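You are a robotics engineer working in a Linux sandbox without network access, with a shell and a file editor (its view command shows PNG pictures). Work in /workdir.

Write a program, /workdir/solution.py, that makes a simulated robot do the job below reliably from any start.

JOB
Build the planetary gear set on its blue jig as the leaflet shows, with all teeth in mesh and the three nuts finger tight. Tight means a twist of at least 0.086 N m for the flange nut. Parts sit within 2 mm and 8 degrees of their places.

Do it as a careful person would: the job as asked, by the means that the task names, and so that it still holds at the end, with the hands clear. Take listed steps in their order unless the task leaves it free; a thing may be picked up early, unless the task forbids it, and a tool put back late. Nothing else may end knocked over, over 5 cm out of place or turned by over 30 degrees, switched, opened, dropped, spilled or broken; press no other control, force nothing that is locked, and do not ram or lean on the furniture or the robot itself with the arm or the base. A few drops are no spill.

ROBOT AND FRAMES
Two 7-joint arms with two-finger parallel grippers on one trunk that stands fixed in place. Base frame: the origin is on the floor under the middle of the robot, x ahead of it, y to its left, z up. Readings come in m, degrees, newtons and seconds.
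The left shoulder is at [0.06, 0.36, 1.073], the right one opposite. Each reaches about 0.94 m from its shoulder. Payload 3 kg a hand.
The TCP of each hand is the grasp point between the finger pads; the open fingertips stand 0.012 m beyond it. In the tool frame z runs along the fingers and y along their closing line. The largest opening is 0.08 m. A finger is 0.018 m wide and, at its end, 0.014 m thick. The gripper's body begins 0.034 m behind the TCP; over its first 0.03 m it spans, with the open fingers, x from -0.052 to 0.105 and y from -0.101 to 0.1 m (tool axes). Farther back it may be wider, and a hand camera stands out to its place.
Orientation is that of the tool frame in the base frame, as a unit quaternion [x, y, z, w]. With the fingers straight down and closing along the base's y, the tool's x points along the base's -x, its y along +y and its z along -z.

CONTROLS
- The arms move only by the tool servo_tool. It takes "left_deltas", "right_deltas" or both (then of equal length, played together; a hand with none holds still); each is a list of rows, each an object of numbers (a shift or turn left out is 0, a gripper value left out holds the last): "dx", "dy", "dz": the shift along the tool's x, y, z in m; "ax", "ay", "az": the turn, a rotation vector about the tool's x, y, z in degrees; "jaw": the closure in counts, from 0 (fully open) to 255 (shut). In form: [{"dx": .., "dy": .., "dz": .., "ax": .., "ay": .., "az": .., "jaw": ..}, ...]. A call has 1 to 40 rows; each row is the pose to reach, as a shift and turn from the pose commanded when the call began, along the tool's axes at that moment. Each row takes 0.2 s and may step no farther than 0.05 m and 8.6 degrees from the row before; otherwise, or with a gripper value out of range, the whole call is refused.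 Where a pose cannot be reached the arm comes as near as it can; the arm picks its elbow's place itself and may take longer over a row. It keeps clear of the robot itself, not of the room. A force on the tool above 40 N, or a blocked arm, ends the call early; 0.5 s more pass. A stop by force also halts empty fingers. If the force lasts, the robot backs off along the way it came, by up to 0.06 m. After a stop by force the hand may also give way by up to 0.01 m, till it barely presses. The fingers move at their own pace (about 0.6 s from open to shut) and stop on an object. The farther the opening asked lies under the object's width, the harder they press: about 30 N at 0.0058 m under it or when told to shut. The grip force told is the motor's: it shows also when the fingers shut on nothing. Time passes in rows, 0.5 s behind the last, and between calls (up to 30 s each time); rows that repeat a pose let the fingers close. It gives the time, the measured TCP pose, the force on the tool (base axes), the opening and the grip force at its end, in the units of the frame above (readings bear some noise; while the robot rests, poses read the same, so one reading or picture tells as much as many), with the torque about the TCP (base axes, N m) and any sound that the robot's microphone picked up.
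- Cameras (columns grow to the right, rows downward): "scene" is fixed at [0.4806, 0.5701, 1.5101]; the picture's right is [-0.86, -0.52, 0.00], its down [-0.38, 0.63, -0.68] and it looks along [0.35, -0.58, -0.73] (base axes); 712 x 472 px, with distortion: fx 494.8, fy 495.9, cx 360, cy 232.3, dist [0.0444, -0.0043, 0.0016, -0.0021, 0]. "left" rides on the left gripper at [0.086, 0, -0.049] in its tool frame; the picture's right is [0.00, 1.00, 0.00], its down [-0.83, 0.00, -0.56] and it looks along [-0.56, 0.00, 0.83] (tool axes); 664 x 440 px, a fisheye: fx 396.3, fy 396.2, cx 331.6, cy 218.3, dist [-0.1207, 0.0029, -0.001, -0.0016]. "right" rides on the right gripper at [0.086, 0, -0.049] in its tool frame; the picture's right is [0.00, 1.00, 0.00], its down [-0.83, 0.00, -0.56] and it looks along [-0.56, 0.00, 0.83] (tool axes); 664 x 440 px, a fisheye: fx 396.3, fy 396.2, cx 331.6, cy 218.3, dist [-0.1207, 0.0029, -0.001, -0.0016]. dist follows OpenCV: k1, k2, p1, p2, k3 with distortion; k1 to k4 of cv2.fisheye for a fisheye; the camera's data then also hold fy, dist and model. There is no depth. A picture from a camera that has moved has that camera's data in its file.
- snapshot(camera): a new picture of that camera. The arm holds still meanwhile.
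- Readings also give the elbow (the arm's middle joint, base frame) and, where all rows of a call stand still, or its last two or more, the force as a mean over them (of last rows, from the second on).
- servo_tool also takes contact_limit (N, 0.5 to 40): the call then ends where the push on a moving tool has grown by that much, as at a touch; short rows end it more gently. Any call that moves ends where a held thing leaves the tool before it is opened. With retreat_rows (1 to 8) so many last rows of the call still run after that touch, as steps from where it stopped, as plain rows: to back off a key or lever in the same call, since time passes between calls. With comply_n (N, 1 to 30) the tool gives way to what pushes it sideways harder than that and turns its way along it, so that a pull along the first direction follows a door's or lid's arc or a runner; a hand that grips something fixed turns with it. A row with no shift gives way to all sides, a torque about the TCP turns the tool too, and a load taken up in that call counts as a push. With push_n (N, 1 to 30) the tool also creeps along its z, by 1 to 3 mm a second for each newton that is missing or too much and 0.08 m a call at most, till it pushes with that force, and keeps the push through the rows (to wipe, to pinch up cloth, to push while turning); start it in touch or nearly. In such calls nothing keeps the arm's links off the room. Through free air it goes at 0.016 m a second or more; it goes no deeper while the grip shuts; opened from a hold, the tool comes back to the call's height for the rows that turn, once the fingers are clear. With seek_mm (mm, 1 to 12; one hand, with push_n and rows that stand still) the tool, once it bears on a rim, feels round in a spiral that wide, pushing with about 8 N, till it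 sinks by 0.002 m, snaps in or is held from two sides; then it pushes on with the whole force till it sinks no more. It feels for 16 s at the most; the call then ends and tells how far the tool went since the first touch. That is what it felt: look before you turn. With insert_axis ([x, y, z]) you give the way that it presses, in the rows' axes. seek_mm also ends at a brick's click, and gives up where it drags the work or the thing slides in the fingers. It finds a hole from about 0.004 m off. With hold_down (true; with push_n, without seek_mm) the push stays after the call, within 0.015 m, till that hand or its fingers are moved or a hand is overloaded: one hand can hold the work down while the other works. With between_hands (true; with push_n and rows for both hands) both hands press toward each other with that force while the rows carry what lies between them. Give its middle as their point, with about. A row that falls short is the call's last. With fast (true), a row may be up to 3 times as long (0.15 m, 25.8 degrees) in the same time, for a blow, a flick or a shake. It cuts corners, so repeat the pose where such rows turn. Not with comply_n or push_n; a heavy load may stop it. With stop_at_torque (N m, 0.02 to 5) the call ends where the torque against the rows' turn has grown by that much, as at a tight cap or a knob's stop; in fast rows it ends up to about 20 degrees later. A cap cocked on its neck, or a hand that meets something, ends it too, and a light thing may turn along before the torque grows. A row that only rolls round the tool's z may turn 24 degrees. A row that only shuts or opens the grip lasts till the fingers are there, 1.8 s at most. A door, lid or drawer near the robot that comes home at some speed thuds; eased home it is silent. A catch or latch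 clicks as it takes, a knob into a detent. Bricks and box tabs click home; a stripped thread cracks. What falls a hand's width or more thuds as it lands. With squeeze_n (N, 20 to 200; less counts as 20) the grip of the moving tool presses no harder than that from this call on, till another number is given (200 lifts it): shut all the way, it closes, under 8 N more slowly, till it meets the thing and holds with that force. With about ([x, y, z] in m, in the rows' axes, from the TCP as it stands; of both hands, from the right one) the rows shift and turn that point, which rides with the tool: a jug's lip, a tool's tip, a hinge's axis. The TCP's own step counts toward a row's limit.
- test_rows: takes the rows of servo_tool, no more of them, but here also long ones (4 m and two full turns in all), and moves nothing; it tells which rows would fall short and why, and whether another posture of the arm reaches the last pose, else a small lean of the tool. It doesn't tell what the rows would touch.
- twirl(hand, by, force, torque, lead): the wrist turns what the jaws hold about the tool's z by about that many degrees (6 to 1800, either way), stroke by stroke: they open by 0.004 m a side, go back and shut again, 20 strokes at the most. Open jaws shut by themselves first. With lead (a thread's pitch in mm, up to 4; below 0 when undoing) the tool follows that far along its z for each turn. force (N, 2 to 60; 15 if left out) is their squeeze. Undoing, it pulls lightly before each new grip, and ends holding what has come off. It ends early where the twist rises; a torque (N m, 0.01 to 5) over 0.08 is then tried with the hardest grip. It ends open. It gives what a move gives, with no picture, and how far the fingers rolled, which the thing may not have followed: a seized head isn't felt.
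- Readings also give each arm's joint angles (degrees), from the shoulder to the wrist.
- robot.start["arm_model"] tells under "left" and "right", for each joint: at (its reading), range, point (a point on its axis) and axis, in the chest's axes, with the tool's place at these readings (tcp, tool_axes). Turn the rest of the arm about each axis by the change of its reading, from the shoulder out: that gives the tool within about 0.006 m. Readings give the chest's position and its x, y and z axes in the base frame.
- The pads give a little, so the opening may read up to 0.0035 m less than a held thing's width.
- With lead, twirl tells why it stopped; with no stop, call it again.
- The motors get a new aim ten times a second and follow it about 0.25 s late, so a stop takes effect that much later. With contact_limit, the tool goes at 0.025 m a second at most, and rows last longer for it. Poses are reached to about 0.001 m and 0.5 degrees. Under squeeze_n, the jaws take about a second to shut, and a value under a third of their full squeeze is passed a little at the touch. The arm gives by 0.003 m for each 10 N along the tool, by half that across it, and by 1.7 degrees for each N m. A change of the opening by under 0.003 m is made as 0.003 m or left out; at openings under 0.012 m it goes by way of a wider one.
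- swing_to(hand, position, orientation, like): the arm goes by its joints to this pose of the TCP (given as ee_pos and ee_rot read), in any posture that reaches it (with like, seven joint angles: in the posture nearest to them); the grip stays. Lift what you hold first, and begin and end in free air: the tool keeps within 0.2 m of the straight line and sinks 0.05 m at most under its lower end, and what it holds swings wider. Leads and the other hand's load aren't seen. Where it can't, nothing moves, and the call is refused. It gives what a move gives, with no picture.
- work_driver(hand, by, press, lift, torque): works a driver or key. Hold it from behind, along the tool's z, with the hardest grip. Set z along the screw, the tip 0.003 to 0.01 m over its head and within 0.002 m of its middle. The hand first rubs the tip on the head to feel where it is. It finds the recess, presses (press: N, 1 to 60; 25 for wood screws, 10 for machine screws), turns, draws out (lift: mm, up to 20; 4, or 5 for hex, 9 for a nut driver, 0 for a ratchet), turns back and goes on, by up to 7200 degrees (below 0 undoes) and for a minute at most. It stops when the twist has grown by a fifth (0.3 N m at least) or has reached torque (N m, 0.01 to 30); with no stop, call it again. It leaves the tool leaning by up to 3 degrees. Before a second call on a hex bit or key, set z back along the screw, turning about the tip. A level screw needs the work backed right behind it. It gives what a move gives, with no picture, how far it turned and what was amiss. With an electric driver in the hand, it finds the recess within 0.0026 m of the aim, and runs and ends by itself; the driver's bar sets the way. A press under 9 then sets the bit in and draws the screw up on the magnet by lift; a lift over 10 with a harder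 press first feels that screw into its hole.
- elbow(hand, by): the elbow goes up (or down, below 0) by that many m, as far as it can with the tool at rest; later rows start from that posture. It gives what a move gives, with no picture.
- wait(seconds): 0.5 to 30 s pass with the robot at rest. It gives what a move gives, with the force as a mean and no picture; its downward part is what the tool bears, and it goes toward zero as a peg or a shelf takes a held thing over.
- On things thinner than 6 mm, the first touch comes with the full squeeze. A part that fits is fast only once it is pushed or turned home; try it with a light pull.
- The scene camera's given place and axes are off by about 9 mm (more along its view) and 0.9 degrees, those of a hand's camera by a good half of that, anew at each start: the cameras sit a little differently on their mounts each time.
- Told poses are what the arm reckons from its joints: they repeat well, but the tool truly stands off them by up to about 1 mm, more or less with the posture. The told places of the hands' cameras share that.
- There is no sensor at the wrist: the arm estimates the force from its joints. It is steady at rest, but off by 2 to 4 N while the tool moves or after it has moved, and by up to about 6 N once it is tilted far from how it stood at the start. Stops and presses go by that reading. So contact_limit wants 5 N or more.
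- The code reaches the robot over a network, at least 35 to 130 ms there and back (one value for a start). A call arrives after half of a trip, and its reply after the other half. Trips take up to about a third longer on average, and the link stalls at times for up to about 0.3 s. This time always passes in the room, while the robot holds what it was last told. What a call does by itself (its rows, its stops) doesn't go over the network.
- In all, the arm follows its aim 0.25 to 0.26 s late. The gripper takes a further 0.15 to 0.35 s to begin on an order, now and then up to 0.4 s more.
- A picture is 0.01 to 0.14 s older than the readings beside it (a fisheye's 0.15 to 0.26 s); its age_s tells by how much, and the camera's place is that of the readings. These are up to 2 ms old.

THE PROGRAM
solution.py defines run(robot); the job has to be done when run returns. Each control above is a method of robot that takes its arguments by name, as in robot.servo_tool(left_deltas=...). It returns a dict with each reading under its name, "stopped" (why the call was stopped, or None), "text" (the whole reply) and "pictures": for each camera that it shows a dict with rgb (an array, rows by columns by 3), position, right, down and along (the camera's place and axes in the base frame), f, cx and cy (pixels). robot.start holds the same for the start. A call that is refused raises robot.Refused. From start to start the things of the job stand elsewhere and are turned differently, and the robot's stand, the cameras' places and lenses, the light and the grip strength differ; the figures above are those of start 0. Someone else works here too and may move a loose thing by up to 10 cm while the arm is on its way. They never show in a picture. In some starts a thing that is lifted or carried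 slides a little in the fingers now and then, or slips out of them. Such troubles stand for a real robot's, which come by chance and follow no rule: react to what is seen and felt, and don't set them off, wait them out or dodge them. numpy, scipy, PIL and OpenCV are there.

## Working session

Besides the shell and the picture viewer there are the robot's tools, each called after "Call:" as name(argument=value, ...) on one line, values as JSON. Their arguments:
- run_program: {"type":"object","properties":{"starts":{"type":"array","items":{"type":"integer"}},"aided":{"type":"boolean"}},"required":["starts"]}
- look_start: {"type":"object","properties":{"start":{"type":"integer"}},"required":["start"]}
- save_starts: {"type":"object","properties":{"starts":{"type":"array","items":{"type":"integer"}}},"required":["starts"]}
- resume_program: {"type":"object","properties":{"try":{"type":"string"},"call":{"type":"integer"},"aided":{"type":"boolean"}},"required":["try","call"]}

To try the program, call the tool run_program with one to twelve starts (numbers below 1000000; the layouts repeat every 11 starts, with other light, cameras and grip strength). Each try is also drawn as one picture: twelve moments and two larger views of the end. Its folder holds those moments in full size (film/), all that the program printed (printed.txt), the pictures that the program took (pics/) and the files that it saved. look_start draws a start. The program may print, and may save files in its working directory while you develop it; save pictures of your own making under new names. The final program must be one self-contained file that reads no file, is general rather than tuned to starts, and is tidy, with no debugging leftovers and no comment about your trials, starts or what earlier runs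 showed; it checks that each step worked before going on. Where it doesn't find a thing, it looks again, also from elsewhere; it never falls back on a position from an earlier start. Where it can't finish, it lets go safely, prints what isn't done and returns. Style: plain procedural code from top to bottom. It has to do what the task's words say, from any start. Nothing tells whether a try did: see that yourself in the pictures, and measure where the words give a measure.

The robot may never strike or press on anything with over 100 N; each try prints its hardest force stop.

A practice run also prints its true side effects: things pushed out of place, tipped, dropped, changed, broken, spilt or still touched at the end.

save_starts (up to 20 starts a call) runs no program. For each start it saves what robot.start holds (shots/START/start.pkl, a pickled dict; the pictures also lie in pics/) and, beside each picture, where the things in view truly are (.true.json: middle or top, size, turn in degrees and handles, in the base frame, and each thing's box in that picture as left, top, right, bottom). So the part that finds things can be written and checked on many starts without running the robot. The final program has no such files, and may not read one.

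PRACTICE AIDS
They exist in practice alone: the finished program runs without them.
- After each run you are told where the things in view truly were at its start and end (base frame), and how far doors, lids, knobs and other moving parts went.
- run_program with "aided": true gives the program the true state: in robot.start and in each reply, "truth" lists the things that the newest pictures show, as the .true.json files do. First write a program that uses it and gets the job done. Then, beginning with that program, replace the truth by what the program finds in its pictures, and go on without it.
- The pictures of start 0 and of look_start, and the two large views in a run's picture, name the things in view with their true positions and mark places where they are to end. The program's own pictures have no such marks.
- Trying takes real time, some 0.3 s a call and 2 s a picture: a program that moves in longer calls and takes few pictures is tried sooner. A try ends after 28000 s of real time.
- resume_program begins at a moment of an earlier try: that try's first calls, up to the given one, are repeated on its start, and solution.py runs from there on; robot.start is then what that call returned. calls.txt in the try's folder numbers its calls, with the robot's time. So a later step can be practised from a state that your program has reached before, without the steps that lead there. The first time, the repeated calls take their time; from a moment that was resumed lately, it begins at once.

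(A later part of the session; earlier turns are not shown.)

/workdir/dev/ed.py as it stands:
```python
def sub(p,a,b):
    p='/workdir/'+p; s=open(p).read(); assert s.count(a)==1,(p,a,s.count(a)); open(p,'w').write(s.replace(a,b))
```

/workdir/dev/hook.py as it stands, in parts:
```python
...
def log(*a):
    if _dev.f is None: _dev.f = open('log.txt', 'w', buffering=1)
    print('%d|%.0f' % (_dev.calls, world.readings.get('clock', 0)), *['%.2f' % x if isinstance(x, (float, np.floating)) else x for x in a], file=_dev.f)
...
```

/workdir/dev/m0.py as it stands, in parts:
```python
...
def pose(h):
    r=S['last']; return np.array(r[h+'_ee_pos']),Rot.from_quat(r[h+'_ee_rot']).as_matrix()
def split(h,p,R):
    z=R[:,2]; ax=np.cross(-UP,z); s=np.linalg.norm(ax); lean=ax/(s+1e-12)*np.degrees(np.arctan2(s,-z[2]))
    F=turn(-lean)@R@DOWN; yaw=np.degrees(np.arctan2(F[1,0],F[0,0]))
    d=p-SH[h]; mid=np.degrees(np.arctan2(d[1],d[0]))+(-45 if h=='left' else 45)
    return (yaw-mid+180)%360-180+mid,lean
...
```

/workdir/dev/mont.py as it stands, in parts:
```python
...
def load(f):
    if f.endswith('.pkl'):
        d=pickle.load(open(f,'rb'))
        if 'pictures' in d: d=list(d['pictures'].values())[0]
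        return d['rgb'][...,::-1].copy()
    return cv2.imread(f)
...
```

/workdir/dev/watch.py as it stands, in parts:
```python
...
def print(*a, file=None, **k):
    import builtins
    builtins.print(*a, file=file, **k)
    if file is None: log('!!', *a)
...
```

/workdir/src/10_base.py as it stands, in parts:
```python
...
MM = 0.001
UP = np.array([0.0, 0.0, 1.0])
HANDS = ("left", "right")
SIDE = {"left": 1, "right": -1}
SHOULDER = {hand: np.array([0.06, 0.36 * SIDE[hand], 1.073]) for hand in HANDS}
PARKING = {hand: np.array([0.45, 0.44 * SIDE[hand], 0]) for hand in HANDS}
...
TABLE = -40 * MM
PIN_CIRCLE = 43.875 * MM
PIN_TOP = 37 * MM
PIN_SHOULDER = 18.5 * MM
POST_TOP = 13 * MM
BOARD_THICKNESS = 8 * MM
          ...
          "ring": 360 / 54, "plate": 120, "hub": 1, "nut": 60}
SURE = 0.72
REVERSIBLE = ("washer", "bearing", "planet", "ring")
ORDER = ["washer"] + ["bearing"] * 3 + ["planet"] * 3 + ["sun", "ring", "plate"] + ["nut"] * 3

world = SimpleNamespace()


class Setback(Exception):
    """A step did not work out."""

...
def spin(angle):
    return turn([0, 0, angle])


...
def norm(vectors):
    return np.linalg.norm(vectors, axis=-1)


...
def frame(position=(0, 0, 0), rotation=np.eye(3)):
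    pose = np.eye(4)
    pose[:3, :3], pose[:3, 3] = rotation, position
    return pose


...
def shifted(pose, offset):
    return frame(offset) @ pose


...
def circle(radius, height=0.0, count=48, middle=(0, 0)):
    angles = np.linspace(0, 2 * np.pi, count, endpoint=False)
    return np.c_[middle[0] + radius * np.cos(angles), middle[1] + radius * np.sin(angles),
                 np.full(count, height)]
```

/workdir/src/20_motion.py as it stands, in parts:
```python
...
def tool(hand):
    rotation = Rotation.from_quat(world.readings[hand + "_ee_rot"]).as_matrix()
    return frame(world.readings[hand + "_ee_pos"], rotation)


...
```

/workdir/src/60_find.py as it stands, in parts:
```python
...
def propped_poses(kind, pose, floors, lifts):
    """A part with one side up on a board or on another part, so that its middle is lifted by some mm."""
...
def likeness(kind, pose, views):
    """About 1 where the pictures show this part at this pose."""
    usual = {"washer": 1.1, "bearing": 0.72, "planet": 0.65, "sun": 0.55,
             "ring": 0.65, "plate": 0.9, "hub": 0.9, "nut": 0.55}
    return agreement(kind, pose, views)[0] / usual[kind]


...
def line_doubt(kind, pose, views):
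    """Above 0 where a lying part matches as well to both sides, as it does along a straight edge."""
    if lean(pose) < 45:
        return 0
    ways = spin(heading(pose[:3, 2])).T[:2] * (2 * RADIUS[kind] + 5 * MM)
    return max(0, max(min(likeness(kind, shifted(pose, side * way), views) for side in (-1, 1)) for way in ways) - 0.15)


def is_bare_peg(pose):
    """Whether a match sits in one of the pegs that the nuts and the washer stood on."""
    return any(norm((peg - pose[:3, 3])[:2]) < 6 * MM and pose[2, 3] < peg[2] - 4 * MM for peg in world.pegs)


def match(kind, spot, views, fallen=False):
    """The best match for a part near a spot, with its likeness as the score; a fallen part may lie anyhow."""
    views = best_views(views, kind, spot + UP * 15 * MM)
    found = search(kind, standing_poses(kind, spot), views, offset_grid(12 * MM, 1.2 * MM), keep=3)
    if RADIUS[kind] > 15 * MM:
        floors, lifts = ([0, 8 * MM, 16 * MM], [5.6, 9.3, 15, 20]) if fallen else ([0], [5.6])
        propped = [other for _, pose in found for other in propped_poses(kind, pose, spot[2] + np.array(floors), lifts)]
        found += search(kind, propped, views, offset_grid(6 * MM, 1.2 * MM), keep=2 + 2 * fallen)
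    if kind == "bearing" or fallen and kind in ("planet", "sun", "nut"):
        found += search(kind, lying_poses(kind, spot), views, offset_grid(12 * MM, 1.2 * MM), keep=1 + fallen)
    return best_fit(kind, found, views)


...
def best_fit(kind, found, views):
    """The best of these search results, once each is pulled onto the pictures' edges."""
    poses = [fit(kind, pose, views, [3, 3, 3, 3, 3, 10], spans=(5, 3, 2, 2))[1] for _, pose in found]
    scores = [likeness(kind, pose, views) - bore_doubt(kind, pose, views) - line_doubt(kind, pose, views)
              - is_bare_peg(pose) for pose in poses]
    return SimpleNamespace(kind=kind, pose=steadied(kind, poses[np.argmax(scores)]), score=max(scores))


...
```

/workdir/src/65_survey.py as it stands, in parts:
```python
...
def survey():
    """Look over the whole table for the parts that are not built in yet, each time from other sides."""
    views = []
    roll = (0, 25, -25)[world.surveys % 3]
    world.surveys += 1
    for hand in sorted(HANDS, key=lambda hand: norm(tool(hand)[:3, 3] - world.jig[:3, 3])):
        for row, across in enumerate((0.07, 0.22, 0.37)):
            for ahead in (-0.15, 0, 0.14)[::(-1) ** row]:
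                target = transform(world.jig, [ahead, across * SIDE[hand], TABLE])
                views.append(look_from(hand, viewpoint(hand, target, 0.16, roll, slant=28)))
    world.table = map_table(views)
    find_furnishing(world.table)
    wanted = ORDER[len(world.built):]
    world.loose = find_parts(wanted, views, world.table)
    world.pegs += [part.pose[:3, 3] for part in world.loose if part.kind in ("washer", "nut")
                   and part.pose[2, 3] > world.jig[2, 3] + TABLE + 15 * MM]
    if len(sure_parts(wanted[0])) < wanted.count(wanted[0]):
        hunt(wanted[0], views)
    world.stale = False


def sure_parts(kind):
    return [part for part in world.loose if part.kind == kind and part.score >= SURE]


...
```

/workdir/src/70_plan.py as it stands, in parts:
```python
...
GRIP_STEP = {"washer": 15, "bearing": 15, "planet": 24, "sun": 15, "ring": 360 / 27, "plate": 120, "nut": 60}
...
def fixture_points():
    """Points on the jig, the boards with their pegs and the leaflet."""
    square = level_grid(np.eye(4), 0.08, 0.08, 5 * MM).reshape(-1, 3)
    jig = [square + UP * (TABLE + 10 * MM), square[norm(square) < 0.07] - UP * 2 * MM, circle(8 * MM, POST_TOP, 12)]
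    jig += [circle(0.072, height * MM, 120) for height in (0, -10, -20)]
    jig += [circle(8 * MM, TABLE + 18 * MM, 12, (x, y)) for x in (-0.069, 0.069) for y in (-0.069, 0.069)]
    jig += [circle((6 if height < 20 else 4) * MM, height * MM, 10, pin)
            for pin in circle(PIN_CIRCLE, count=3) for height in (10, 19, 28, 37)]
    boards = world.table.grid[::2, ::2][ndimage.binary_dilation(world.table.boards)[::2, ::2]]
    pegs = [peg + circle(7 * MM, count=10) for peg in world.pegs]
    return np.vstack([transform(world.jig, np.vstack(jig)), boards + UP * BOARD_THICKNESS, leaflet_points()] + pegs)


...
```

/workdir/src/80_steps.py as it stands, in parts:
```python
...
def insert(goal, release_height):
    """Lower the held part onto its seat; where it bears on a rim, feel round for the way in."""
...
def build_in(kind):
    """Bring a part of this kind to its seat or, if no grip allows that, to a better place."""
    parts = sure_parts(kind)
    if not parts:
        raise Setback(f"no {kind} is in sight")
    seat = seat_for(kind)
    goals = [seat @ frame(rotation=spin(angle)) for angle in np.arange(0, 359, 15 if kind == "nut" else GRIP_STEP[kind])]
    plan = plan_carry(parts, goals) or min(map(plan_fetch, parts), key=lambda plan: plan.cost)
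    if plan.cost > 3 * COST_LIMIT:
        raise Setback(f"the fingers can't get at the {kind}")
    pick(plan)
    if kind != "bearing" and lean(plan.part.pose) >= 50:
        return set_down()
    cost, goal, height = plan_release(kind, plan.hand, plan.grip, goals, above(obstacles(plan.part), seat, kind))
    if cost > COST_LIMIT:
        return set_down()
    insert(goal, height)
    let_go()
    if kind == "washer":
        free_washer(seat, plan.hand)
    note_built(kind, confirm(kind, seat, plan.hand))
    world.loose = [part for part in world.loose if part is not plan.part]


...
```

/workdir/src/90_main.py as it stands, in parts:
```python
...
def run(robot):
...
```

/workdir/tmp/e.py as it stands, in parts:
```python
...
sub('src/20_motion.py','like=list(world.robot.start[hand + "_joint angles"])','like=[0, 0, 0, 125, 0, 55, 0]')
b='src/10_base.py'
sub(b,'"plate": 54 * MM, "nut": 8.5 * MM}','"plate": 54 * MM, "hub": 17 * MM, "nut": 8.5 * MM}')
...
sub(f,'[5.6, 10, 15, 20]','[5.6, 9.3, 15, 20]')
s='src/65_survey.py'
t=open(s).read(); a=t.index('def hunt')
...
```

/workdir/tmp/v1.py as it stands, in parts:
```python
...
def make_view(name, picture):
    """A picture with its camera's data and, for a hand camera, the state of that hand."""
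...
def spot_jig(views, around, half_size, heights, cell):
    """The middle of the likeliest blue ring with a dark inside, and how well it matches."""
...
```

View /workdir/runs/028_start50/film.png

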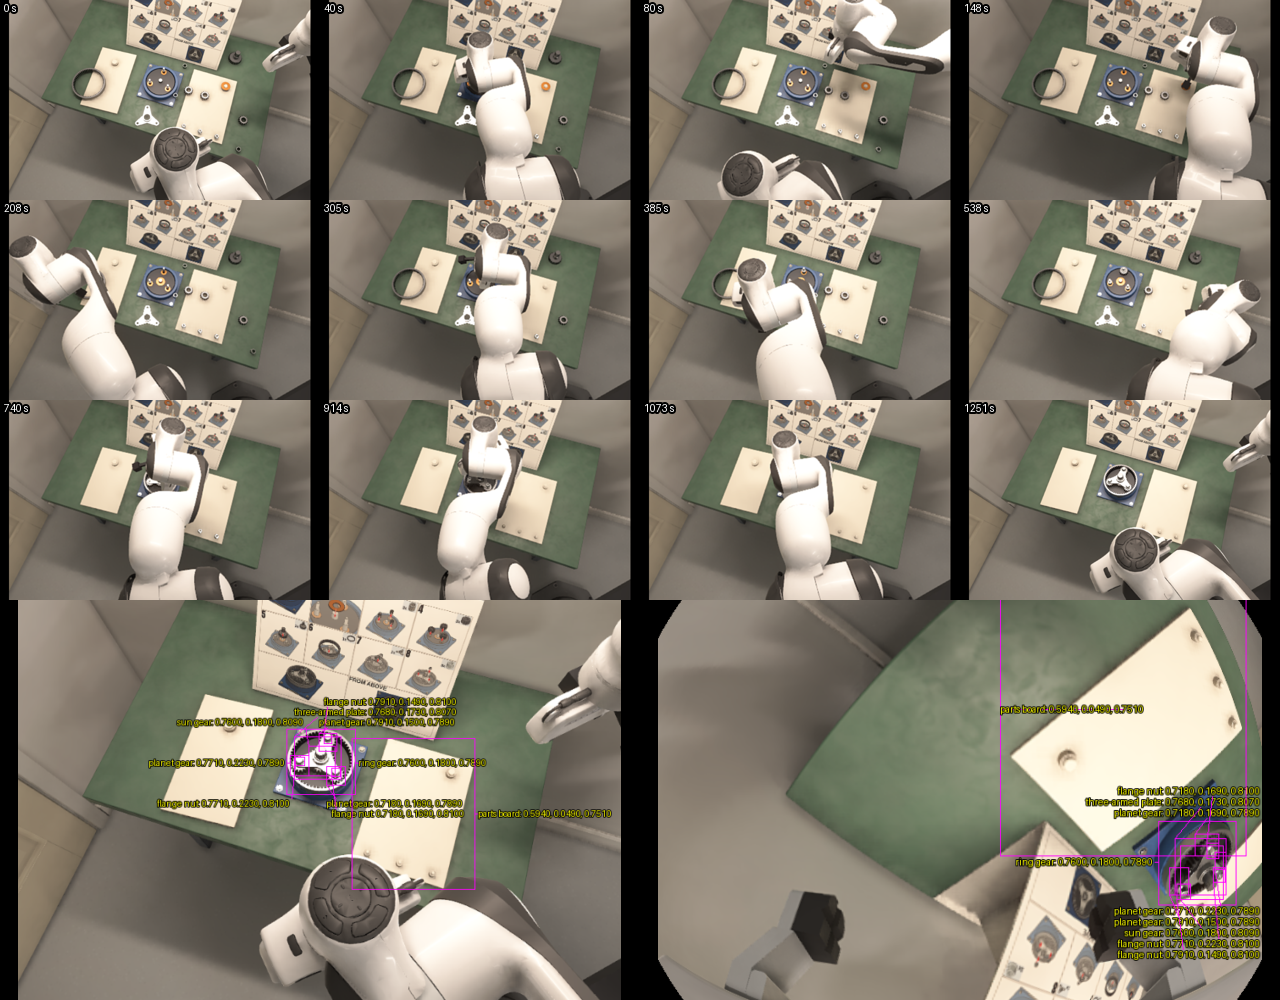

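```bash
cd /workdir && cat dev/tr.sh; grep -n "limit at" runs/028_start5[01]/trace.txt | cut -c1-260; echo; bash dev/tr.sh 028_start51 408 422; echo; bash dev/tr.sh 028_start44 490 523
```

```text
awk -v a=$2 -v b=$3 '$1>=a && $1<=b' /workdir/runs/$1/trace.txt | sed -E "s/ +/ /g; s/ [0-9.]+ servo//; s/\{'contact_limit': [0-9]\}/G/; s/\{'push_n.*\}/SEEK/; s/ M -?[0-9.]+//; s/stopped in row.*/STOP/" | cut -c1-90
runs/028_start50/trace.txt:374:481 758.7 servo l 2  [462.9  88.  775.3] F [-1.1  1.  -0.3] M -0.02 gap 12.4 stopped in row 1 (left hand): the force on the tool passed its limit at 40 N (the readings are from after the 
runs/028_start51/trace.txt:331:415 637.5 servo l 2 {'push_n': 8, 'seek_mm': 3} [758.1  14.6 836.9] F [-0.3 -1.  -0.8] M 0.06 gap 33.4 stopped in row 2 (left hand): the force on the tool passed its limit at 40 N (the readings are from after the  ('the left tool

408 l 11 G [759.6 14.5 840.5] F [-1.5 -1. -1.1] gap 33.4 
409 l 2 [759.3 13.7 840.1] F [-1.7 -0.3 -2. ] gap 33.4 
410 l 2 [759.6 14.1 841.1] F [-1.6 -0.7 -2.9] gap 33.4 
411 l 2 [759.1 14.1 841.3] F [-2.5 -1.1 -1.7] gap 33.4 
412 l 2 [758.5 13.9 840.4] F [-2.4 -0.6 -1.3] gap 33.4 
413 l 2 [758.7 13.9 841.2] F [-1.9 -0.1 -1.5] gap 33.4 
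414 l 12 G [759.3 13.8 837.1] F [-2.8 0.1 2.8] gap 33.4 STOP
415 l 2 SEEK [758.1 14.6 836.9] F [-0.3 -1. -0.8] gap 33.4 STOP
416 l 10 G [758.5 14.1 836.9] F [-0.3 -0.4 0.8] gap 33.4 STOP
417 l 2 SEEK [760.7 15.3 818.9] F [-3.7 -2.4 0. ] gap 33.4 STOP
418 l 2 [760.8 15.3 818.9] F [-2. -1.1 0.6] gap 40.4 
419 l 9 [760.6 15.2 863.6] F [-2.3 -0.8 -1.4] gap 40.4 
421 l 2 [760.8 15.1 890.1] F [-1.6 -0.7 -0.8] gap 40.4 
422 l 8 [ 595. -143.8 889.7] F [-0.1 -0.4 1.9] gap 21.4 

490 l 2 [803.6 64.8 831.3] F [-0.9 -0.1 1.1] gap 19.4 
491 l 2 [803.8 64.8 831.9] F [-1.4 1.3 2.1] gap 19.4 
492 l 4 G [804.4 64.6 823.5] F [-1.3 -0.7 2.2] gap 19.4 
493 l 2 [803.9 64.9 823.3] F [-4.6 2. 2.8] gap 12.2 
494 l 12 [804.1 65.2 822.4] F [-5.7 3. 1.3] gap 12.2 
495 l 2 [804.1 65.2 822.5] F [-0.5 0.1 1.4] gap 19.4 
496 l 1 [804.5 64.5 830.1] F [-1.4 0.3 0.6] gap 19.4 
497 l 12 [804. 64.3 830.3] F [-0.3 -0.2 1.8] gap 19.4 
498 l 4 G [804.6 64.6 823.4] F [-1.7 0.4 1.8] gap 19.4 
499 l 2 [804.1 65. 823.4] F [-4.2 2.3 3.1] gap 12.2 
500 l 12 [804.1 65.2 822.3] F [-5.5 2.4 1.8] gap 12.2 
501 l 2 [804.1 65.2 822.4] F [-1.3 0.3 1.8] gap 19.4 
502 l 1 [803.9 65.2 830. ] F [-1. -0.6 1.3] gap 19.4 
503 l 12 [804.2 65.2 830. ] F [-1. 0.7 1.3] gap 19.4 
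504 l 2 [804.4 65.1 830.2] F [-0.4 0.4 1.7] gap 19.4 
505 l 2 [804.5 63.5 830.1] F [-1. 0.8 0.9] gap 19.4 
506 l 2 [804. 64.7 830. ] F [-1.1 -0.1 1.8] gap 19.4 
507 l 4 G [804.1 65.1 822.2] F [-2. -0.4 1.5] gap 19.4 
508 l 2 [804.1 65.2 821.2] F [-1.2 -1.1 1.6] gap 12.2 
509 l 12 [803.9 65.3 820.5] F [ 0. -1.2 3.5] gap 12.2 
510 l 2 [803.8 65.1 821.2] F [-1.7 -1.2 1.1] gap 19.4 
511 l 1 [804.1 65.4 828.2] F [-0.9 0.3 0.8] gap 19.4 
512 l 12 [804.4 65. 828.7] F [-1.9 0.1 1. ] gap 19.4 
513 l 2 [804.3 64.8 829.2] F [-2.2 0.1 0. ] gap 19.4 
514 l 4 G [803.9 64.5 820.6] F [-2.4 0.8 1.5] gap 19.4 
515 l 2 [803.9 64.5 820.7] F [-2.6 1. 1.6] gap 12.2 
516 l 1 [803.8 64.6 820.6] F [-3.5 0.6 2. ] gap 12.2 
517 l 1 [803.7 64.7 820.6] F [-1.4 -0.2 2.6] gap 12.2 
518 l 1 [803.7 64.9 820.6] F [-1.1 0.2 2.6] gap 12.6 
519 l 1 [803.6 65.1 820.7] F [-2.2 -0.1 1. ] gap 13.0 
520 l 1 [803.6 65.2 820.7] F [-1.8 0.6 2.2] gap 13.7 
521 l 2 [803.6 65.1 820.7] F [-1.4 -0.1 1.9] gap 19.8 
522 l 7 [803.9 64.9 865.4] F [-0.8 -0.9 0.2] gap 19.8 
```

```bash
cd /workdir && cat > tmp/mz.py <<'E'
import re,glob,numpy as np
for d in sorted(glob.glob('runs/028*')):
    L=[l for l in open(d+'/trace.txt')]
    rec=[]
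    for l in L:
        m=re.match(r'(\d+) \S+ servo (\w) (\d+) (.*?)M (\S+) gap (\S+)',l)
        if m: rec.append((int(m[1]),int(m[3]),float(m[5]),float(m[6])))
    T=[int(l.split('|')[0]) for l in open(d+'/log.txt') if 'TIGHTEN' in l or 'END' in l]
    g=[float(l.split()[-1]) for l in open(d+'/log.txt') if ' got ' in l][0]
    for a,b in zip(T,T[1:]):
        r=[x for x in rec if a<x[0]<b and x[3]<16]
        print(d[-2:],'%.0fN'%g,'run',' '.join('%.2f/%.1f'%(x[2],x[3]) for x in r if x[1]==12)[-45:],'| pry',' '.join('%.2f/%.1f'%(x[2],x[3]) for x in r if x[1]==1))
E
python3 tmp/mz.py; sed -n 368,378p runs/028_start50/trace.txt | cut -c1-130
```

```text
44 33N run /12.2 0.19/12.2 0.11/12.2 0.06/12.2 0.13/12.2 | pry 0.12/12.2 0.21/12.2 0.16/12.6 0.36/13.0 0.16/13.7
44 33N run /12.2 0.16/12.2 0.15/12.2 0.13/12.2 0.29/13.0 | pry 0.33/13.3 0.31/13.7
44 33N run /12.2 0.13/12.2 0.18/12.2 0.12/12.2 0.34/13.0 | pry 0.22/13.7 0.30/13.7 0.09/13.7 0.08/13.0 0.07/12.2 0.27/13.0 0.36/13.7
45 45N run .0 -0.13/12.2 -0.09/12.0 -0.22/12.0 0.18/12.2 | pry 0.17/12.7 0.19/13.5
45 45N run 3 -0.15/12.3 -0.09/12.3 -0.14/12.3 -0.17/12.3 | pry 0.03/12.3 -0.12/12.3 0.12/12.3 0.21/12.3 0.42/12.5 0.11/13.5
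45 45N run .9 -0.18/13.9 -0.07/13.9 0.01/13.9 -0.04/13.7 | pry -0.27/13.7 -0.21/12.7 -0.10/12.3 -0.03/12.3 0.17/12.3 0.18/12.9 0.09/13.7
46 41N run /13.9 0.34/12.3 0.28/12.3 0.07/12.3 0.41/12.3 | pry 0.34/12.3 0.30/12.3 0.35/12.3 0.43/12.5 0.45/13.3 0.29/13.9
46 41N run /12.3 0.22/12.3 0.21/12.3 0.23/12.3 0.31/12.3 | pry 0.29/12.3 0.37/12.3 0.51/12.5 0.57/12.9 0.51/13.7
46 41N run /12.3 0.36/12.3 0.11/12.3 0.24/12.3 0.58/12.6 | pry 0.30/13.2 0.23/13.7
47 38N run 2.2 -0.05/12.2 0.27/12.2 -0.03/12.3 0.07/12.3 | pry 0.25/12.9 0.13/13.7
47 38N run 2.3 -0.06/12.3 0.07/12.3 -0.28/12.3 0.02/12.3 | pry 0.07/12.3 0.09/12.3 0.26/12.5 0.13/13.5
47 38N run /13.9 0.10/13.9 0.14/13.5 0.03/12.2 0.01/12.3 | pry 0.04/12.3 0.09/12.3 0.27/12.3 0.40/12.3 0.42/12.5 0.29/13.5
48 29N run 2.2 0.01/12.2 -0.01/12.2 -0.17/12.2 0.39/12.5 | pry 0.19/13.6 0.09/14.2
48 29N run 2.2 -0.10/12.2 0.03/12.5 -0.04/12.2 0.07/12.5 | pry 0.12/12.5 -0.08/12.5 0.14/12.5 0.25/12.8 0.24/13.6 0.19/14.2
48 29N run /12.5 0.14/12.5 0.13/12.5 0.09/12.5 0.02/12.5 | pry 0.05/12.5 0.05/12.5 0.21/12.5 0.34/12.5 0.20/13.3 0.08/13.9
49 21N run /12.6 0.17/12.6 0.10/12.2 0.13/12.2 0.11/13.3 | pry 0.04/13.9 -0.04/14.3 0.09/13.9 -0.02/13.3 0.06/12.6 0.20/13.3 0.11/13.9
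49 21N run /12.6 0.05/12.6 0.05/12.6 0.11/12.6 0.10/12.6 | pry 0.11/12.6 0.05/12.6 0.22/12.6 0.28/13.3 0.27/13.9
49 21N run /12.6 0.03/12.6 0.04/12.6 0.07/12.6 0.01/12.6 | pry -0.19/12.6 0.02/12.6 0.19/12.6 0.22/12.9 0.19/13.6 0.07/14.3
50 30N run 12.4 -0.02/12.4 0.06/12.4 0.08/12.4 0.24/13.0 | pry 0.34/13.8 0.16/14.0 0.09/13.8 -0.19/13.2 -0.06/12.4 0.10/13.2 0.09/13.8
50 30N run 12.2 0.05/12.4 0.07/12.4 -0.06/12.4 0.02/12.2 | pry 0.16/12.4 0.16/13.2 0.09/13.8
50 30N run 2.4 -0.03/12.4 -0.10/12.4 0.01/12.4 0.02/12.4 | pry 0.05/12.4 0.06/12.4 0.23/12.4 0.16/13.2 0.07/14.0
51 39N run /12.1 0.20/12.1 0.31/12.1 0.22/12.1 0.39/12.2 | pry 0.45/13.2 0.37/13.8
51 39N run /12.4 0.25/12.4 0.10/12.4 0.09/12.4 0.24/12.4 | pry 0.07/12.4 0.32/12.4 0.35/12.4 0.27/12.4 0.47/13.0 0.40/13.7
51 39N run 12.0 0.20/12.4 0.12/12.4 0.05/12.4 -0.10/12.0 | pry 0.01/12.4 -0.05/12.4 0.15/12.4 0.15/12.4 0.27/12.6 0.23/13.6
52 28N run 2.2 -0.04/12.2 0.02/12.2 -0.03/12.2 0.18/12.6 | pry 0.07/13.7 0.05/14.1
52 28N run .6 0.04/12.6 -0.06/12.6 -0.07/12.6 -0.11/12.6 | pry 0.02/12.6 0.09/12.6 -0.04/12.6 0.05/12.6 0.01/12.6 0.07/12.6 0.25/12.6 0.02/13.7
52 28N run .6 -0.14/12.6 -0.07/12.6 0.03/12.6 -0.03/12.6 | pry -0.06/12.6 0.02/12.6 0.07/12.6 0.18/12.6 0.03/13.7
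53 44N run /12.2 0.11/12.2 0.01/12.2 0.12/12.2 0.17/12.2 | pry 0.18/12.2 0.02/12.2 0.28/12.2 0.52/12.2 0.44/12.5 0.26/13.2 0.22/13.9
53 44N run 12.2 -0.12/12.2 0.11/12.0 0.03/12.2 0.20/12.2 | pry 0.26/12.2 0.44/12.2 0.50/12.2 0.47/12.5 0.34/13.4
53 44N run /12.2 0.16/12.2 0.27/12.2 0.11/12.2 0.28/12.5 | pry 0.35/13.2 0.21/13.9
54 24N run 6 -0.06/12.6 -0.17/12.6 -0.06/12.6 -0.11/12.6 | pry 0.08/12.6 0.12/12.6 -0.03/13.7
54 24N run 2.6 0.00/12.6 0.03/12.6 -0.08/12.6 -0.06/12.6 | pry -0.20/12.6 -0.12/12.6 0.05/12.6 0.08/13.3 -0.01/14.0
54 24N run .6 -0.09/12.6 -0.11/12.6 -0.13/12.6 0.12/13.0 | pry -0.10/13.7 0.13/14.0 -0.07/14.0 -0.06/13.7 -0.24/12.6 0.03/13.0 0.03/13.7
475 751.0 servo l 2  [462.6  87.7 800.4] F [-0.9  0.   1.3] M 0.06 gap 20.8 
476 752.0 servo l 2  [462.7  87.7 798.8] F [-0.4  0.4  1.1] M 0.01 gap 20.8 
477 753.0 servo l 2  [462.7  87.6 798. ] F [-1.3  1.3  2.1] M 0.01 gap 20.8 
478 754.1 servo l 2  [461.8  87.5 798.2] F [-2.3  1.   1.7] M 0.01 gap 20.8 
479 755.2 servo l 2  [461.8  87.4 798.2] F [-2.5  1.   1.7] M 0.02 gap 20.8 
480 757.8 servo l 10 {'contact_limit': 8} [462.3  87.7 774.5] F [-2.3  1.4 -0.1] M 0.11 gap 20.8 
481 758.7 servo l 2  [462.9  88.  775.3] F [-1.1  1.  -0.3] M -0.02 gap 12.4 stopped in row 1 (left hand): the force on the tool p
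482 760.1 servo l 4  [462.5  87.9 796.2] F [-1.4  2.1 -0.1] M -0.06 gap 12.4 
483 761.6 servo l 4  [464.1  88.  890. ] F [-0.1  1.7  0.1] M -0.16 gap 12.4 
484 764.0 servo l 9  [790.4 148.2 889.8] F [-0.6  1.6 -0.9] M -0.15 gap 12.4 
485 765.2 servo l 3  [791.1 148.9 854.5] F [-0.8  1.7 -0.8] M -0.08 gap 12.4 
```

```bash
cd /workdir; sed -E 's/ +/ /g' runs/028_start50/log.txt | sed -n 1,32p | cut -c1-120; echo; sed -E 's/ +/ /g' runs/028_start54/log.txt | awk -F'|' '$1>=235 && $1<=330 || $1>=480 && $1<=580' | cut -c1-120; bash dev/tr.sh 028_start54 494 506
```

```text
38|68 jig [759.9 180. 779.9] -45.27
82|116 survey 13 of 13 min 0.73
82|116 PICK washer left tilt 0 cost 0.49 gap 46 at [625.6 -56.6 757.8] lean 0
97|165 got [0.3 0.2 0.8] gap 36.70 N 30.20
102|174 in [ 0.2 0. -0.6] up 7
105|178 seat washer 0.64 [-0.2 0.5 1.5 0.1] true[ 0.1 -0. 0.1] y-180.0 t0
106|178 seat washer 0.63 [-0.2 0.4 1.3 -0.4] true[ 0.1 -0. 0.1] y-180.0 t0
106|178 PICK bearing left tilt 8 cost 0.45 gap 26 at [383.2 36.6 739.6] lean 0
114|190 !! Setback: the bearing is no longer where it was.
159|242 survey 10 of 12 min 0.79
159|242 PICK bearing left tilt 8 cost 0.45 gap 26 at [352.4 -8.8 739.9] lean 0
177|285 got [-0.4 0. 0.5] gap 17.30 N 29.80
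188|305 seek it sank and bears again, or is held from two 
190|311 seek it sank and bears again, or is held from two 
192|317 seek it sank and bears again, or is held from two 
192|317 in [0.2 0.1 2.6] up 0
195|321 seat bearing 0.78 [ 0.4 -0.3 0.3 -0.5] true[0.2 0.2 0.1] y-86.0 t0
195|321 PICK bearing left tilt -8 cost 2.19 gap 26 at [788. 48.7 741. ] lean 0
208|341 got [-0.2 0.2 0.5] gap 17.00 N 29.60
219|362 seek it sank and bears again, or is held from two 
219|362 in [-0.6 0.5 1.5] up 0
222|366 seat bearing 0.75 [-0.3 -0.3 0.1 0.2] true[-0.5 0.7 0.1] y-36.0 t0
222|366 PICK bearing left tilt 0 cost 5.06 gap 26 at [682.3 150.9 750.2] lean 0
229|377 !! Setback: the bearing is no longer where it was.
272|426 survey 10 of 10 min 0.88
272|426 PICK bearing left tilt -15 cost 5.51 gap 26 at [681.4 151.4 751.4] lean 0
288|457 got [ 1. -0.5 -0.3] gap 17.00 N 30.00
294|472 seek it sank and bears again, or is held from two 
296|478 seek it sank and bears again, or is held from two 
298|483 seek it sank and bears again, or is held from two 
298|483 in [-0.5 -0. 3.2] up 0
301|487 seat bearing 0.81 [-0.7 0.9 -0.3 0.1] true[0.5 0.2 0.1] y76.0 t0

236|376 seat planet 0.80 [ 0.5 -0.3 -0.3 0.2] true[ 0.1 -0.1 1.1] y-168.0 t0
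236|376 PICK planet left tilt 0 cost 0.18 gap 46 at [657.1 226.9 739.2] lean 0
252|396 !! Setback: the planet slipped out of the fingers.
290|436 survey 8 of 8 min 0.77
290|436 PICK planet left tilt 0 cost 0.15 gap 46 at [638.7 214.3 739.5] lean 0
303|466 got [ 0.1 -0.3 -0.7] gap 36.70 N 25.10
310|478 in [ 0.6 -0.2 -0.6] up 0
313|481 seat planet 0.95 [-0.4 0.2 -0.6 0.1] true[-0. -0. 1.1] y48.0 t0
313|481 PICK planet left tilt 15 cost 0.76 gap 46 at [ 729.6 -108.3 747.2] lean 0
329|505 got [-0.5 0.5 -0.6] gap 36.70 N 24.80
485|744 in [-0.1 -0.2 0.6] up 0
488|747 seat nut 1.08 [ 0. 0.5 -0. 34.8] true[-0. -0. 0.6] y-78.0 t0
488|747 PICK nut right tilt -15 cost 2.80 gap 21 at [809.6 -65.1 752.5] lean 0
504|772 !! Setback: the fingers did not close on the nut.
543|814 survey 1 of 1 min 1.07
543|814 PICK nut left tilt 8 cost 0.54 gap 21 at [590.2 -21.1 758. ] lean 0
558|837 got [-0.8 0.1 -0.5] gap 12.60 N 25.30
569|850 in [-0.1 0. -0.1] up 0
572|854 seat nut 1.09 [-0.4 -0.4 0.2 21. ] true[-0.1 -0. 0.6] y-106.0 t0
572|854 TIGHTEN
494 r 10 G [809.5 -66. 798. ] F [0.7 0. 0.4] gap 21.6 
495 r 1 [809.4 -65.9 798. ] F [ 0.5 -0.1 0.3] gap 21.6 
497 r 2 [809.8 -65.1 794.2] F [0.4 0.5 0.1] gap 21.6 
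498 r 2 [809.5 -65. 792.5] F [0.1 0. 0.5] gap 21.6 
499 r 2 [809.5 -65.1 791.6] F [ 0.4 -0.4 0.2] gap 21.6 
500 r 2 [809.1 -65.8 791.8] F [0.1 0.1 0. ] gap 21.6 
501 r 2 [809.2 -65.7 792. ] F [0.3 0. 0. ] gap 21.6 
502 r 10 G [809.7 -65.2 768.4] F [-0.5 0. 1.5] gap 21.6 
503 r 2 [809.8 -65.3 768.5] F [-0.1 -0.3 1.5] gap 20.2 
504 r 2 [809.8 -65.3 768.5] F [-0.2 -0.2 1.3] gap 21.2 
505 r 4 [809.9 -65.4 789.2] F [ 0.3 -1.1 -1.4] gap 21.2 
506 r 4 [809.6 -65.3 888.8] F [ 0. -0.2 -0.9] gap 21.2 
```

```bash
cd /workdir && cat dev/ed.py && cat src/*.py > tmp/all.py && awk 'length>118{print FILENAME": "FNR": "length}' src/*.py; python3 - <<'E'
import ast,re
s=open('/workdir/tmp/all.py').read()
t=ast.parse(s)
names=[n.name for n in t.body if isinstance(n,(ast.FunctionDef,ast.ClassDef))]+[x.id for n in t.body if isinstance(n,ast.Assign) for x in n.targets]
used=[n.id for n in ast.walk(t) if isinstance(n,ast.Name) and isinstance(n.ctx,ast.Load)]
print([n for n in names if n not in used])
E
ls shots | wc -l; python3 -m pyflakes tmp/all.py 2>&1 | head; cat dev/data.py
```

```text
def sub(p,a,b):
    p='/workdir/'+p; s=open(p).read(); assert s.count(a)==1,(p,a,s.count(a)); open(p,'w').write(s.replace(a,b))
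src/60_find.py: 120: 120
src/60_find.py: 134: 120
src/80_steps.py: 139: 119
src/80_steps.py: 210: 121
src/90_main.py: 58: 124
['run', 'PIN_TOP', 'PIN_SHOULDER']
11
python3.13: No module named pyflakes
import sys,glob,json,pickle,os,time
exec(''.join(open(f).read() for f in sorted(glob.glob('/workdir/src/*.py'))))
world.held=None; world.pegs=[]
np.set_printoptions(suppress=True, precision=1, linewidth=200)
def load_run(d,idx=None):
    meta=pickle.load(open(d+'/views.pkl','rb'))
    fs=sorted([f for f in glob.glob(d+'/pics/*.png') if not os.path.basename(f).startswith('000_')],key=lambda f:int(os.path.basename(f).split('_')[0]))
    world.mount={n:np.eye(4) for n in HANDS+('scene',)}; out=[]
    for i,(m,f) in enumerate(zip(meta,fs)):
        if idx is not None and i not in idx: continue
        p={k:(np.array(v) if isinstance(v,list) else v) for k,v in json.load(open(f[:-3]+'json')).items()}
        p['rgb']=cv2.imread(f)[...,::-1].copy(); n=m['name']
        if n in HANDS: world.readings={n+'_ee_pos':m['tool'][:3,3],n+'_ee_rot':Rotation.from_matrix(m['tool'][:3,:3]).as_quat(),n+'_finger_gap':m['gap']}
        world.built=[SimpleNamespace(kind=k,pose=q) for k,q in m.get('built',[])]; v=make_view(n,p); v.truth=m['truth']; v.meta=m; v.index=i; out.append(v)
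    return out
KIND={'bronze thrust washer':'washer','needle bearing':'bearing','planet gear':'planet','sun gear':'sun','ring gear':'ring','three-armed plate':'plate','flange nut':'nut'}
def truths(views):
    out=[]
    for v in views:
        for t in v.truth or []:
            if t['name'] in KIND and not any(o['name']==t['name'] and norm(np.subtract(o['centre'],t['centre']))<.005 for o in out): out.append(t)
    return out
def save(name,ims,cols):
    ims=[np.clip(i,0,255).astype(np.uint8) for i in ims]; ims=[np.dstack([i]*3) if i.ndim==2 else i for i in ims]
    while len(ims)%cols: ims.append(ims[0]*0)
    cv2.imwrite(name,np.vstack([np.hstack(ims[i:i+cols]) for i in range(0,len(ims),cols)])[...,::-1])
def plane(v,o,a,b,half,n=400,grid=5,gam=.7):
    g=np.linspace(-half,half,n)/1000; P=np.array(o)+g[None,:,None]*np.array(a)-g[:,None,None]*np.array(b)
    im=cv2.remap(v.lens['rgb'],project(v,P).astype(np.float32),None,cv2.INTER_CUBIC); im=(255*(im/255.)**gam).astype(np.uint8)
    for u in np.arange(-(half//grid)*grid,half+.1,grid):
        for w in np.arange(-(half//grid)*grid,half+.1,grid):
            cv2.circle(im,(int(round((u+half)/2/half*(n-1))),int(round((w+half)/2/half*(n-1)))),1,(255,0,0) if u==0 or w==0 else (0,255,255),-1)
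    return im
def top(v,o,half,**k): return plane(v,o,[1,0,0],[0,1,0],half,**k)
def side(v,o,half,**k): return plane(v,o,unit(np.cross(np.array(o)-camera(v)[:3,3],UP)),UP,half,**k)
def overlay(kind,pose,v,n=300,gam=.7):
    allpx=project(v,transform(pose,edges(kind)[:,:3])); c=(allpx.max(0)+allpx.min(0))/2; h=np.ptp(allpx,axis=0).max()*.62+6; k=n/2/h
    im=cv2.warpAffine(v.lens['rgb'],np.array([[k,0,n/2-k*c[0]],[0,k,n/2-k*c[1]]]),(n,n),flags=cv2.INTER_CUBIC); im=(255*(im/255.)**gam).astype(np.uint8)
    L=visible_edges(kind,pose,v)
    for x,y in np.round((project(v,transform(pose,L[:,:3]))-c)*k+n/2).astype(int):
        if 0<=x<n-1 and 0<=y<n-1: im[y:y+2,x:x+2]=(255,0,0)
    return im
def survey_run(s):
    d=f'runs/007_start{s}'; V=load_run(d); world.jig,world.mount=pickle.load(open(d+'/cal.pkl','rb')); return V
HEIGHT_T={'washer':2,'bearing':18,'planet':18,'sun':58,'ring':18,'plate':17,'nut':11}
def true_pose(t):
    k=KIND[t['name']]; c=np.array(t['centre'],float)
    if t['tilt']>80:
        R=turn([0,90,0]); return k,frame(c-R[:,2]*.009,R)
    R=spin(t['yaw']+(90 if k=='plate' else 0))
    return k,frame(c-UP*HEIGHT_T[k]/2000-(R[:,0]*.011 if k=='plate' else 0),R)

def views_at(d,test):
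    meta=pickle.load(open(d+'/views.pkl','rb')); V=load_run(d,[i for i,m in enumerate(meta) if test(m)])
    if V: world.mount,world.jig=V[-1].meta['mount'],V[-1].meta['jig']
    return V
def dpose(a, b):
    d = inverse(a) @ b
    return np.r_[d[:3, 3] * 1000, turn_vector(d[:3, :3])]
def draw(v,items,box,k=2.0,gam=.7):
    x0,y0,x1,y1=box; im=cv2.resize(v.lens['rgb'][y0:y1,x0:x1],None,fx=k,fy=k,interpolation=cv2.INTER_CUBIC); im=(255*(im/255.)**gam).astype(np.uint8)
    for (kind,pose),c in zip(items,[(255,0,0),(0,255,0),(255,255,0),(0,255,255)]*4):
        for x,y in np.round((project(v,transform(pose,visible_edges(kind,pose,v)[:,:3]))-[x0,y0]+.5)*k-1).astype(int):
            if x>=0 and y>=0: im[y:y+2,x:x+2]=c
    return im
```

Call:
save_starts(starts=[1000,1001,1002,1003,1004,1005,1006,1007,1008,1009,1010,1011,1012,1013,1014,1015,1016,1017,1018,1019])

```text
shots/1000: start.pkl, pics/000_scene.true.json, pics/000_right.true.json, pics/000_left.true.json
shots/1001: start.pkl, pics/000_scene.true.json, pics/000_right.true.json, pics/000_left.true.json
shots/1002: start.pkl, pics/000_scene.true.json, pics/000_right.true.json, pics/000_left.true.json
shots/1003: start.pkl, pics/000_scene.true.json, pics/000_right.true.json, pics/000_left.true.json
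shots/1004: start.pkl, pics/000_scene.true.json, pics/000_right.true.json, pics/000_left.true.json
shots/1005: start.pkl, pics/000_scene.true.json, pics/000_right.true.json, pics/000_left.true.json
shots/1006: start.pkl, pics/000_scene.true.json, pics/000_right.true.json, pics/000_left.true.json
shots/1007: start.pkl, pics/000_scene.true.json, pics/000_right.true.json, pics/000_left.true.json
shots/1008: start.pkl, pics/000_scene.true.json, pics/000_right.true.json, pics/000_left.true.json
shots/1009: start.pkl, pics/000_scene.true.json, pics/000_right.true.json, pics/000_left.true.json
shots/1010: start.pkl, pics/000_scene.true.json, pics/000_right.true.json, pics/000_left.true.json
shots/1011: start.pkl, pics/000_scene.true.json, pics/000_right.true.json, pics/000_left.true.json
shots/1012: start.pkl, pics/000_scene.true.json, pics/000_right.true.json, pics/000_left.true.json
shots/1013: start.pkl, pics/000_scene.true.json, pics/000_right.true.json, pics/000_left.true.json
shots/1014: start.pkl, pics/000_scene.true.json, pics/000_right.true.json, pics/000_left.true.json
shots/1015: start.pkl, pics/000_scene.true.json, pics/000_right.true.json, pics/000_left.true.json
shots/1016: start.pkl, pics/000_scene.true.json, pics/000_right.true.json, pics/000_left.true.json
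shots/1017: start.pkl, pics/000_scene.true.json, pics/000_right.true.json, pics/000_left.true.json
shots/1018: start.pkl, pics/000_scene.true.json, pics/000_right.true.json, pics/000_left.true.json
shots/1019: start.pkl, pics/000_scene.true.json, pics/000_right.true.json, pics/000_left.true.json
```

```bash
cd /workdir && cat > tmp/g.py <<'E'
exec(open('/workdir/dev/data.py').read())
Y=[.065,.015,.115,.015,.015,.015,.18,.015,.015,.115,.165]
world.mount={n:np.eye(4) for n in HANDS+('scene',)}; world.built=[]
for d in sorted(glob.glob('shots/*'),key=lambda d:int(d[6:])):
    s=pickle.load(open(d+'/start.pkl','rb')); world.readings=s; n=int(d[6:])
    views=[make_view(k,p) for k,p in s['pictures'].items()]
    sc,p=spot_jig(views,(0.65,0),0.6,np.arange(0.6,0.95,0.01),5*MM)
    true=np.array([.76,Y[n%11],.78])
    each=[spot_jig([v],true,0.2,[.78],5*MM)[0] for v in views]
    print(n,n%11,'%.2f'%sc,((p-true)*1000).round(),' '.join('%s %.2f'%(v.name[0],e) for v,e in zip(views,each)),(tool('left')[:3,3]*100).round(),(tool('right')[:3,3]*100).round())
E
timeout 500 python3 tmp/g.py | sed -E 's/ +/ /g; s/\.([] ])/\1/g'
```

```text
0 0 1.66 [-10 15 0] s 0.87 r 0.91 l 0.89 [ 52 15 101] [ 60 -34 109]
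1 1 2.56 [ 0 0 -10] s 1.00 r 0.88 l 0.92 [ 50 17 107] [ 57 -34 108]
2 2 2.01 [ 0 5 -10] s 0.68 r 0.85 l 0.98 [ 61 20 108] [ 57 -33 111]
3 3 2.44 [ 10 0 -10] s 0.97 r 0.82 l 0.93 [ 57 12 102] [ 51 -35 102]
4 4 1.68 [ -5 -10 -10] s 0.98 r 0.62 l 0.90 [ 56 18 101] [ 47 -30 102]
5 5 2.38 [-5 5 0] s 0.90 r 0.91 l 0.88 [ 57 26 102] [ 50 -21 108]
6 6 2.51 [ 0 -5 -10] s 0.90 r 0.88 l 0.91 [ 52 37 105] [ 53 -10 104]
7 7 2.12 [ 0 -5 0] s 0.63 r 0.87 l 0.97 [ 64 19 112] [ 53 -32 101]
8 8 1.66 [-20 0 -10] s 0.76 r 0.91 l 0.93 [ 61 23 103] [ 56 -26 111]
9 9 2.07 [ 10 0 -10] s 0.90 r 0.82 l 0.95 [ 55 16 104] [ 58 -30 102]
10 10 2.19 [-5 0 0] s 0.86 r 0.85 l 0.95 [ 56 29 108] [ 52 -15 103]
1000 10 2.53 [ -5 -10 0] s 0.95 r 0.85 l 0.90 [ 59 37 107] [ 58 -15 103]
1001 0 2.14 [ 0 -5 0] s 0.72 r 0.90 l 0.96 [ 62 23 107] [ 57 -28 104]
1002 1 2.40 [ 0 0 -10] s 1.00 r 0.91 l 0.93 [ 50 17 112] [ 60 -26 106]
1003 2 1.57 [ 0 0 -10] s 0.60 r 0.88 l 0.93 [ 57 19 109] [ 63 -29 106]
1004 3 1.99 [0 0 0] s 0.86 r 0.77 l 0.94 [ 41 5 110] [ 47 -31 103]
1005 4 2.27 [ 15 10 -20] s 0.91 r 0.91 l 0.98 [ 58 18 112] [ 59 -35 112]
1006 5 1.71 [ 5 -10 -10] s 0.88 r 0.91 l 0.92 [ 51 15 107] [ 63 -28 112]
1007 6 2.50 [0 0 0] s 0.87 r 0.91 l 0.93 [ 57 39 109] [ 54 -15 104]
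1008 7 2.39 [-5 -5 0] s 0.99 r 0.93 l 0.92 [ 64 25 103] [ 62 -32 109]
1009 8 1.97 [ 5 5 -10] s 0.78 r 0.77 l 0.95 [ 53 12 101] [ 57 -38 103]
1010 9 1.92 [ 0 10 0] s 0.92 r 0.82 l 0.98 [ 63 22 107] [ 54 -31 105]
1011 10 1.56 [-10 -20 -10] s 0.82 r 0.73 l 0.88 [ 48 23 101] [ 59 -23 102]
1012 0 2.46 [ 5 -5 -20] s 0.99 r 0.90 l 0.88 [ 58 21 104] [ 52 -24 110]
1013 1 1.75 [ 0 5 -10] s 0.87 r 0.26 l 0.69 [ 50 20 102] [ 34 -67 102]
1014 2 2.00 [ 0 -10 0] s 0.70 r 0.88 l 0.97 [ 62 21 105] [ 64 -23 108]
1015 3 2.20 [ 5 0 -10] s 0.77 r 0.84 l 0.97 [ 65 12 102] [ 51 -30 105]
1016 4 2.20 [ 0 5 -10] s 0.99 r 0.89 l 0.92 [ 57 21 109] [ 58 -38 104]
1017 5 1.78 [ 0 -5 0] s 0.50 r 0.91 l 0.87 [ 57 27 111] [ 60 -31 109]
1018 6 2.73 [5 5 0] s 0.99 r 0.90 l 0.97 [ 56 36 106] [ 52 -15 107]
1019 7 2.35 [ 0 -5 -10] s 0.92 r 0.87 l 0.92 [ 59 22 107] [ 49 -27 104]
```

```bash
cd /workdir && python3 - <<'E'
import pickle,glob,numpy as np
J=[];R=[]
for d in glob.glob('shots/*'):
    s=pickle.load(open(d+'/start.pkl','rb'))
    J.append(s['left_joint angles']+s['right_joint angles']); R.append(s['left_ee_rot']+s['right_ee_rot'])
print(np.min(J,0).round(),np.max(J,0).round(),np.abs(R).min(0).round(2),np.abs(R).max(0).round(2),sep='\n')
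E
python3 - <<'E'
import sys; sys.path.insert(0,'/workdir/dev')
from ed import sub
sub('src/10_base.py','PIN_TOP = 37 * MM\nPIN_SHOULDER = 18.5 * MM\n','')
sub('src/10_base.py','''SURE = 0.72
REVERSIBLE = ("washer", "bearing", "planet", "ring")
ORDER = ["washer"] + ["bearing"] * 3 + ["planet"] * 3 + ["sun", "ring", "plate"] + ["nut"] * 3

world = SimpleNamespace()''','''REVERSIBLE = ("washer", "bearing", "planet", "ring")
ORDER = ["washer"] + ["bearing"] * 3 + ["planet"] * 3 + ["sun", "ring", "plate"] + ["nut"] * 3

# The likeness from which a match counts as the part itself.
SURE = 0.72

# All that is known of the robot and the table; run() fills it in.
world = SimpleNamespace()''')
sub('src/10_base.py','''HANDS = ("left", "right")
''','''HANDS = ("left", "right")
CAMERAS = HANDS + ("scene",)
''')
# pegs remember what stood on them
sub('src/60_find.py','''def is_bare_peg(pose):
    """Whether a match sits in one of the pegs that the nuts and the washer stood on."""
    return any(norm((peg - pose[:3, 3])[:2]) < 6 * MM and pose[2, 3] < peg[2] - 4 * MM for peg in world.pegs)''',
'''def is_bare_peg(kind, pose):
    """Whether a match is merely one of the pegs that the nuts and the washer stood on."""
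    return any(norm((top - pose[:3, 3])[:2]) < 6 * MM and (kind != owner or pose[2, 3] < top[2] - 4 * MM)
               for owner, top in world.pegs)''')
sub('src/60_find.py','- is_bare_peg(pose) for','- is_bare_peg(kind, pose) for')
sub('src/65_survey.py','''    world.pegs += [part.pose[:3, 3] for part in world.loose if part.kind in ("washer", "nut")
                   and part.pose[2, 3] > world.jig[2, 3] + TABLE + 15 * MM]''',
'''    if not world.built:
        world.pegs += [(part.kind, part.pose[:3, 3]) for part in sure_parts("washer") + sure_parts("nut")
                       if part.pose[2, 3] > world.jig[2, 3] + TABLE + 15 * MM]''')
sub('src/70_plan.py','pegs = [peg + circle(7 * MM, count=10) for peg in world.pegs]','pegs = [top + circle(7 * MM, count=10) for _, top in world.pegs]')
sub('src/60_find.py','''        floors, lifts = ([0, 8 * MM, 16 * MM], [5.6, 9.3, 15, 20]) if fallen else ([0], [5.6])
        propped = [other for _, pose in found for other in propped_poses(kind, pose, spot[2] + np.array(floors), lifts)]
''','''        floors, lifts = ([0, 8, 16], [5.6, 9.3, 15, 20]) if fallen else ([0], [5.6])
        floors = spot[2] + np.array(floors) * MM
        propped = [other for _, pose in found for other in propped_poses(kind, pose, floors, lifts)]
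''')
sub('src/60_find.py','''    return max(0, max(min(likeness(kind, shifted(pose, side * way), views) for side in (-1, 1)) for way in ways) - 0.15)''',
'''    beside = max(min(likeness(kind, shifted(pose, side * way), views) for side in (-1, 1)) for way in ways)
    return max(0, beside - 0.15)''')
sub('src/80_steps.py','''    goals = [seat @ frame(rotation=spin(angle)) for angle in np.arange(0, 359, 15 if kind == "nut" else GRIP_STEP[kind])]
''','''    angles = np.arange(0, 359, 15 if kind == "nut" else GRIP_STEP[kind])
    goals = [seat @ frame(rotation=spin(angle)) for angle in angles]
''')
E
grep -n "pegs" src/*.py tmp/dd.py dev/*.py | cut -c1-120
```

```text
[ -6. -16.  -0. 102.  -1.  50.  -3. -49. -20.  -1. 107.  -1.  51. -49.]
[ 32.  18.   9. 145.   3.  70.  39.  22.   7.   8. 148.   2.  69.  29.]
[0. 1. 0. 0. 0. 1. 0. 0.]
[0. 1. 0. 0. 0. 1. 0. 0.]
src/60_find.py:125:    """Whether a match is merely one of the pegs that the nuts and the washer stood on."""
src/60_find.py:127:               for owner, top in world.pegs)
src/65_survey.py:58:        world.pegs += [(part.kind, part.pose[:3, 3]) for part in sure_parts("washer") + sure_parts("
src/70_plan.py:33:    """Points on the jig, the boards with their pegs and the leaflet."""
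src/70_plan.py:41:    pegs = [top + circle(7 * MM, count=10) for _, top in world.pegs]
src/70_plan.py:42:    return np.vstack([transform(world.jig, np.vstack(jig)), boards + UP * BOARD_THICKNESS, leaflet_poi
src/90_main.py:43:                       held=None, stuck=set(), built=[], pegs=[], failed=[])
dev/data.py:3:world.held=None; world.pegs=[]
dev/drop.py:4:                       mount={name: np.eye(4) for name in HANDS + ("scene",)}, held=None, stuck=set(), peg
```

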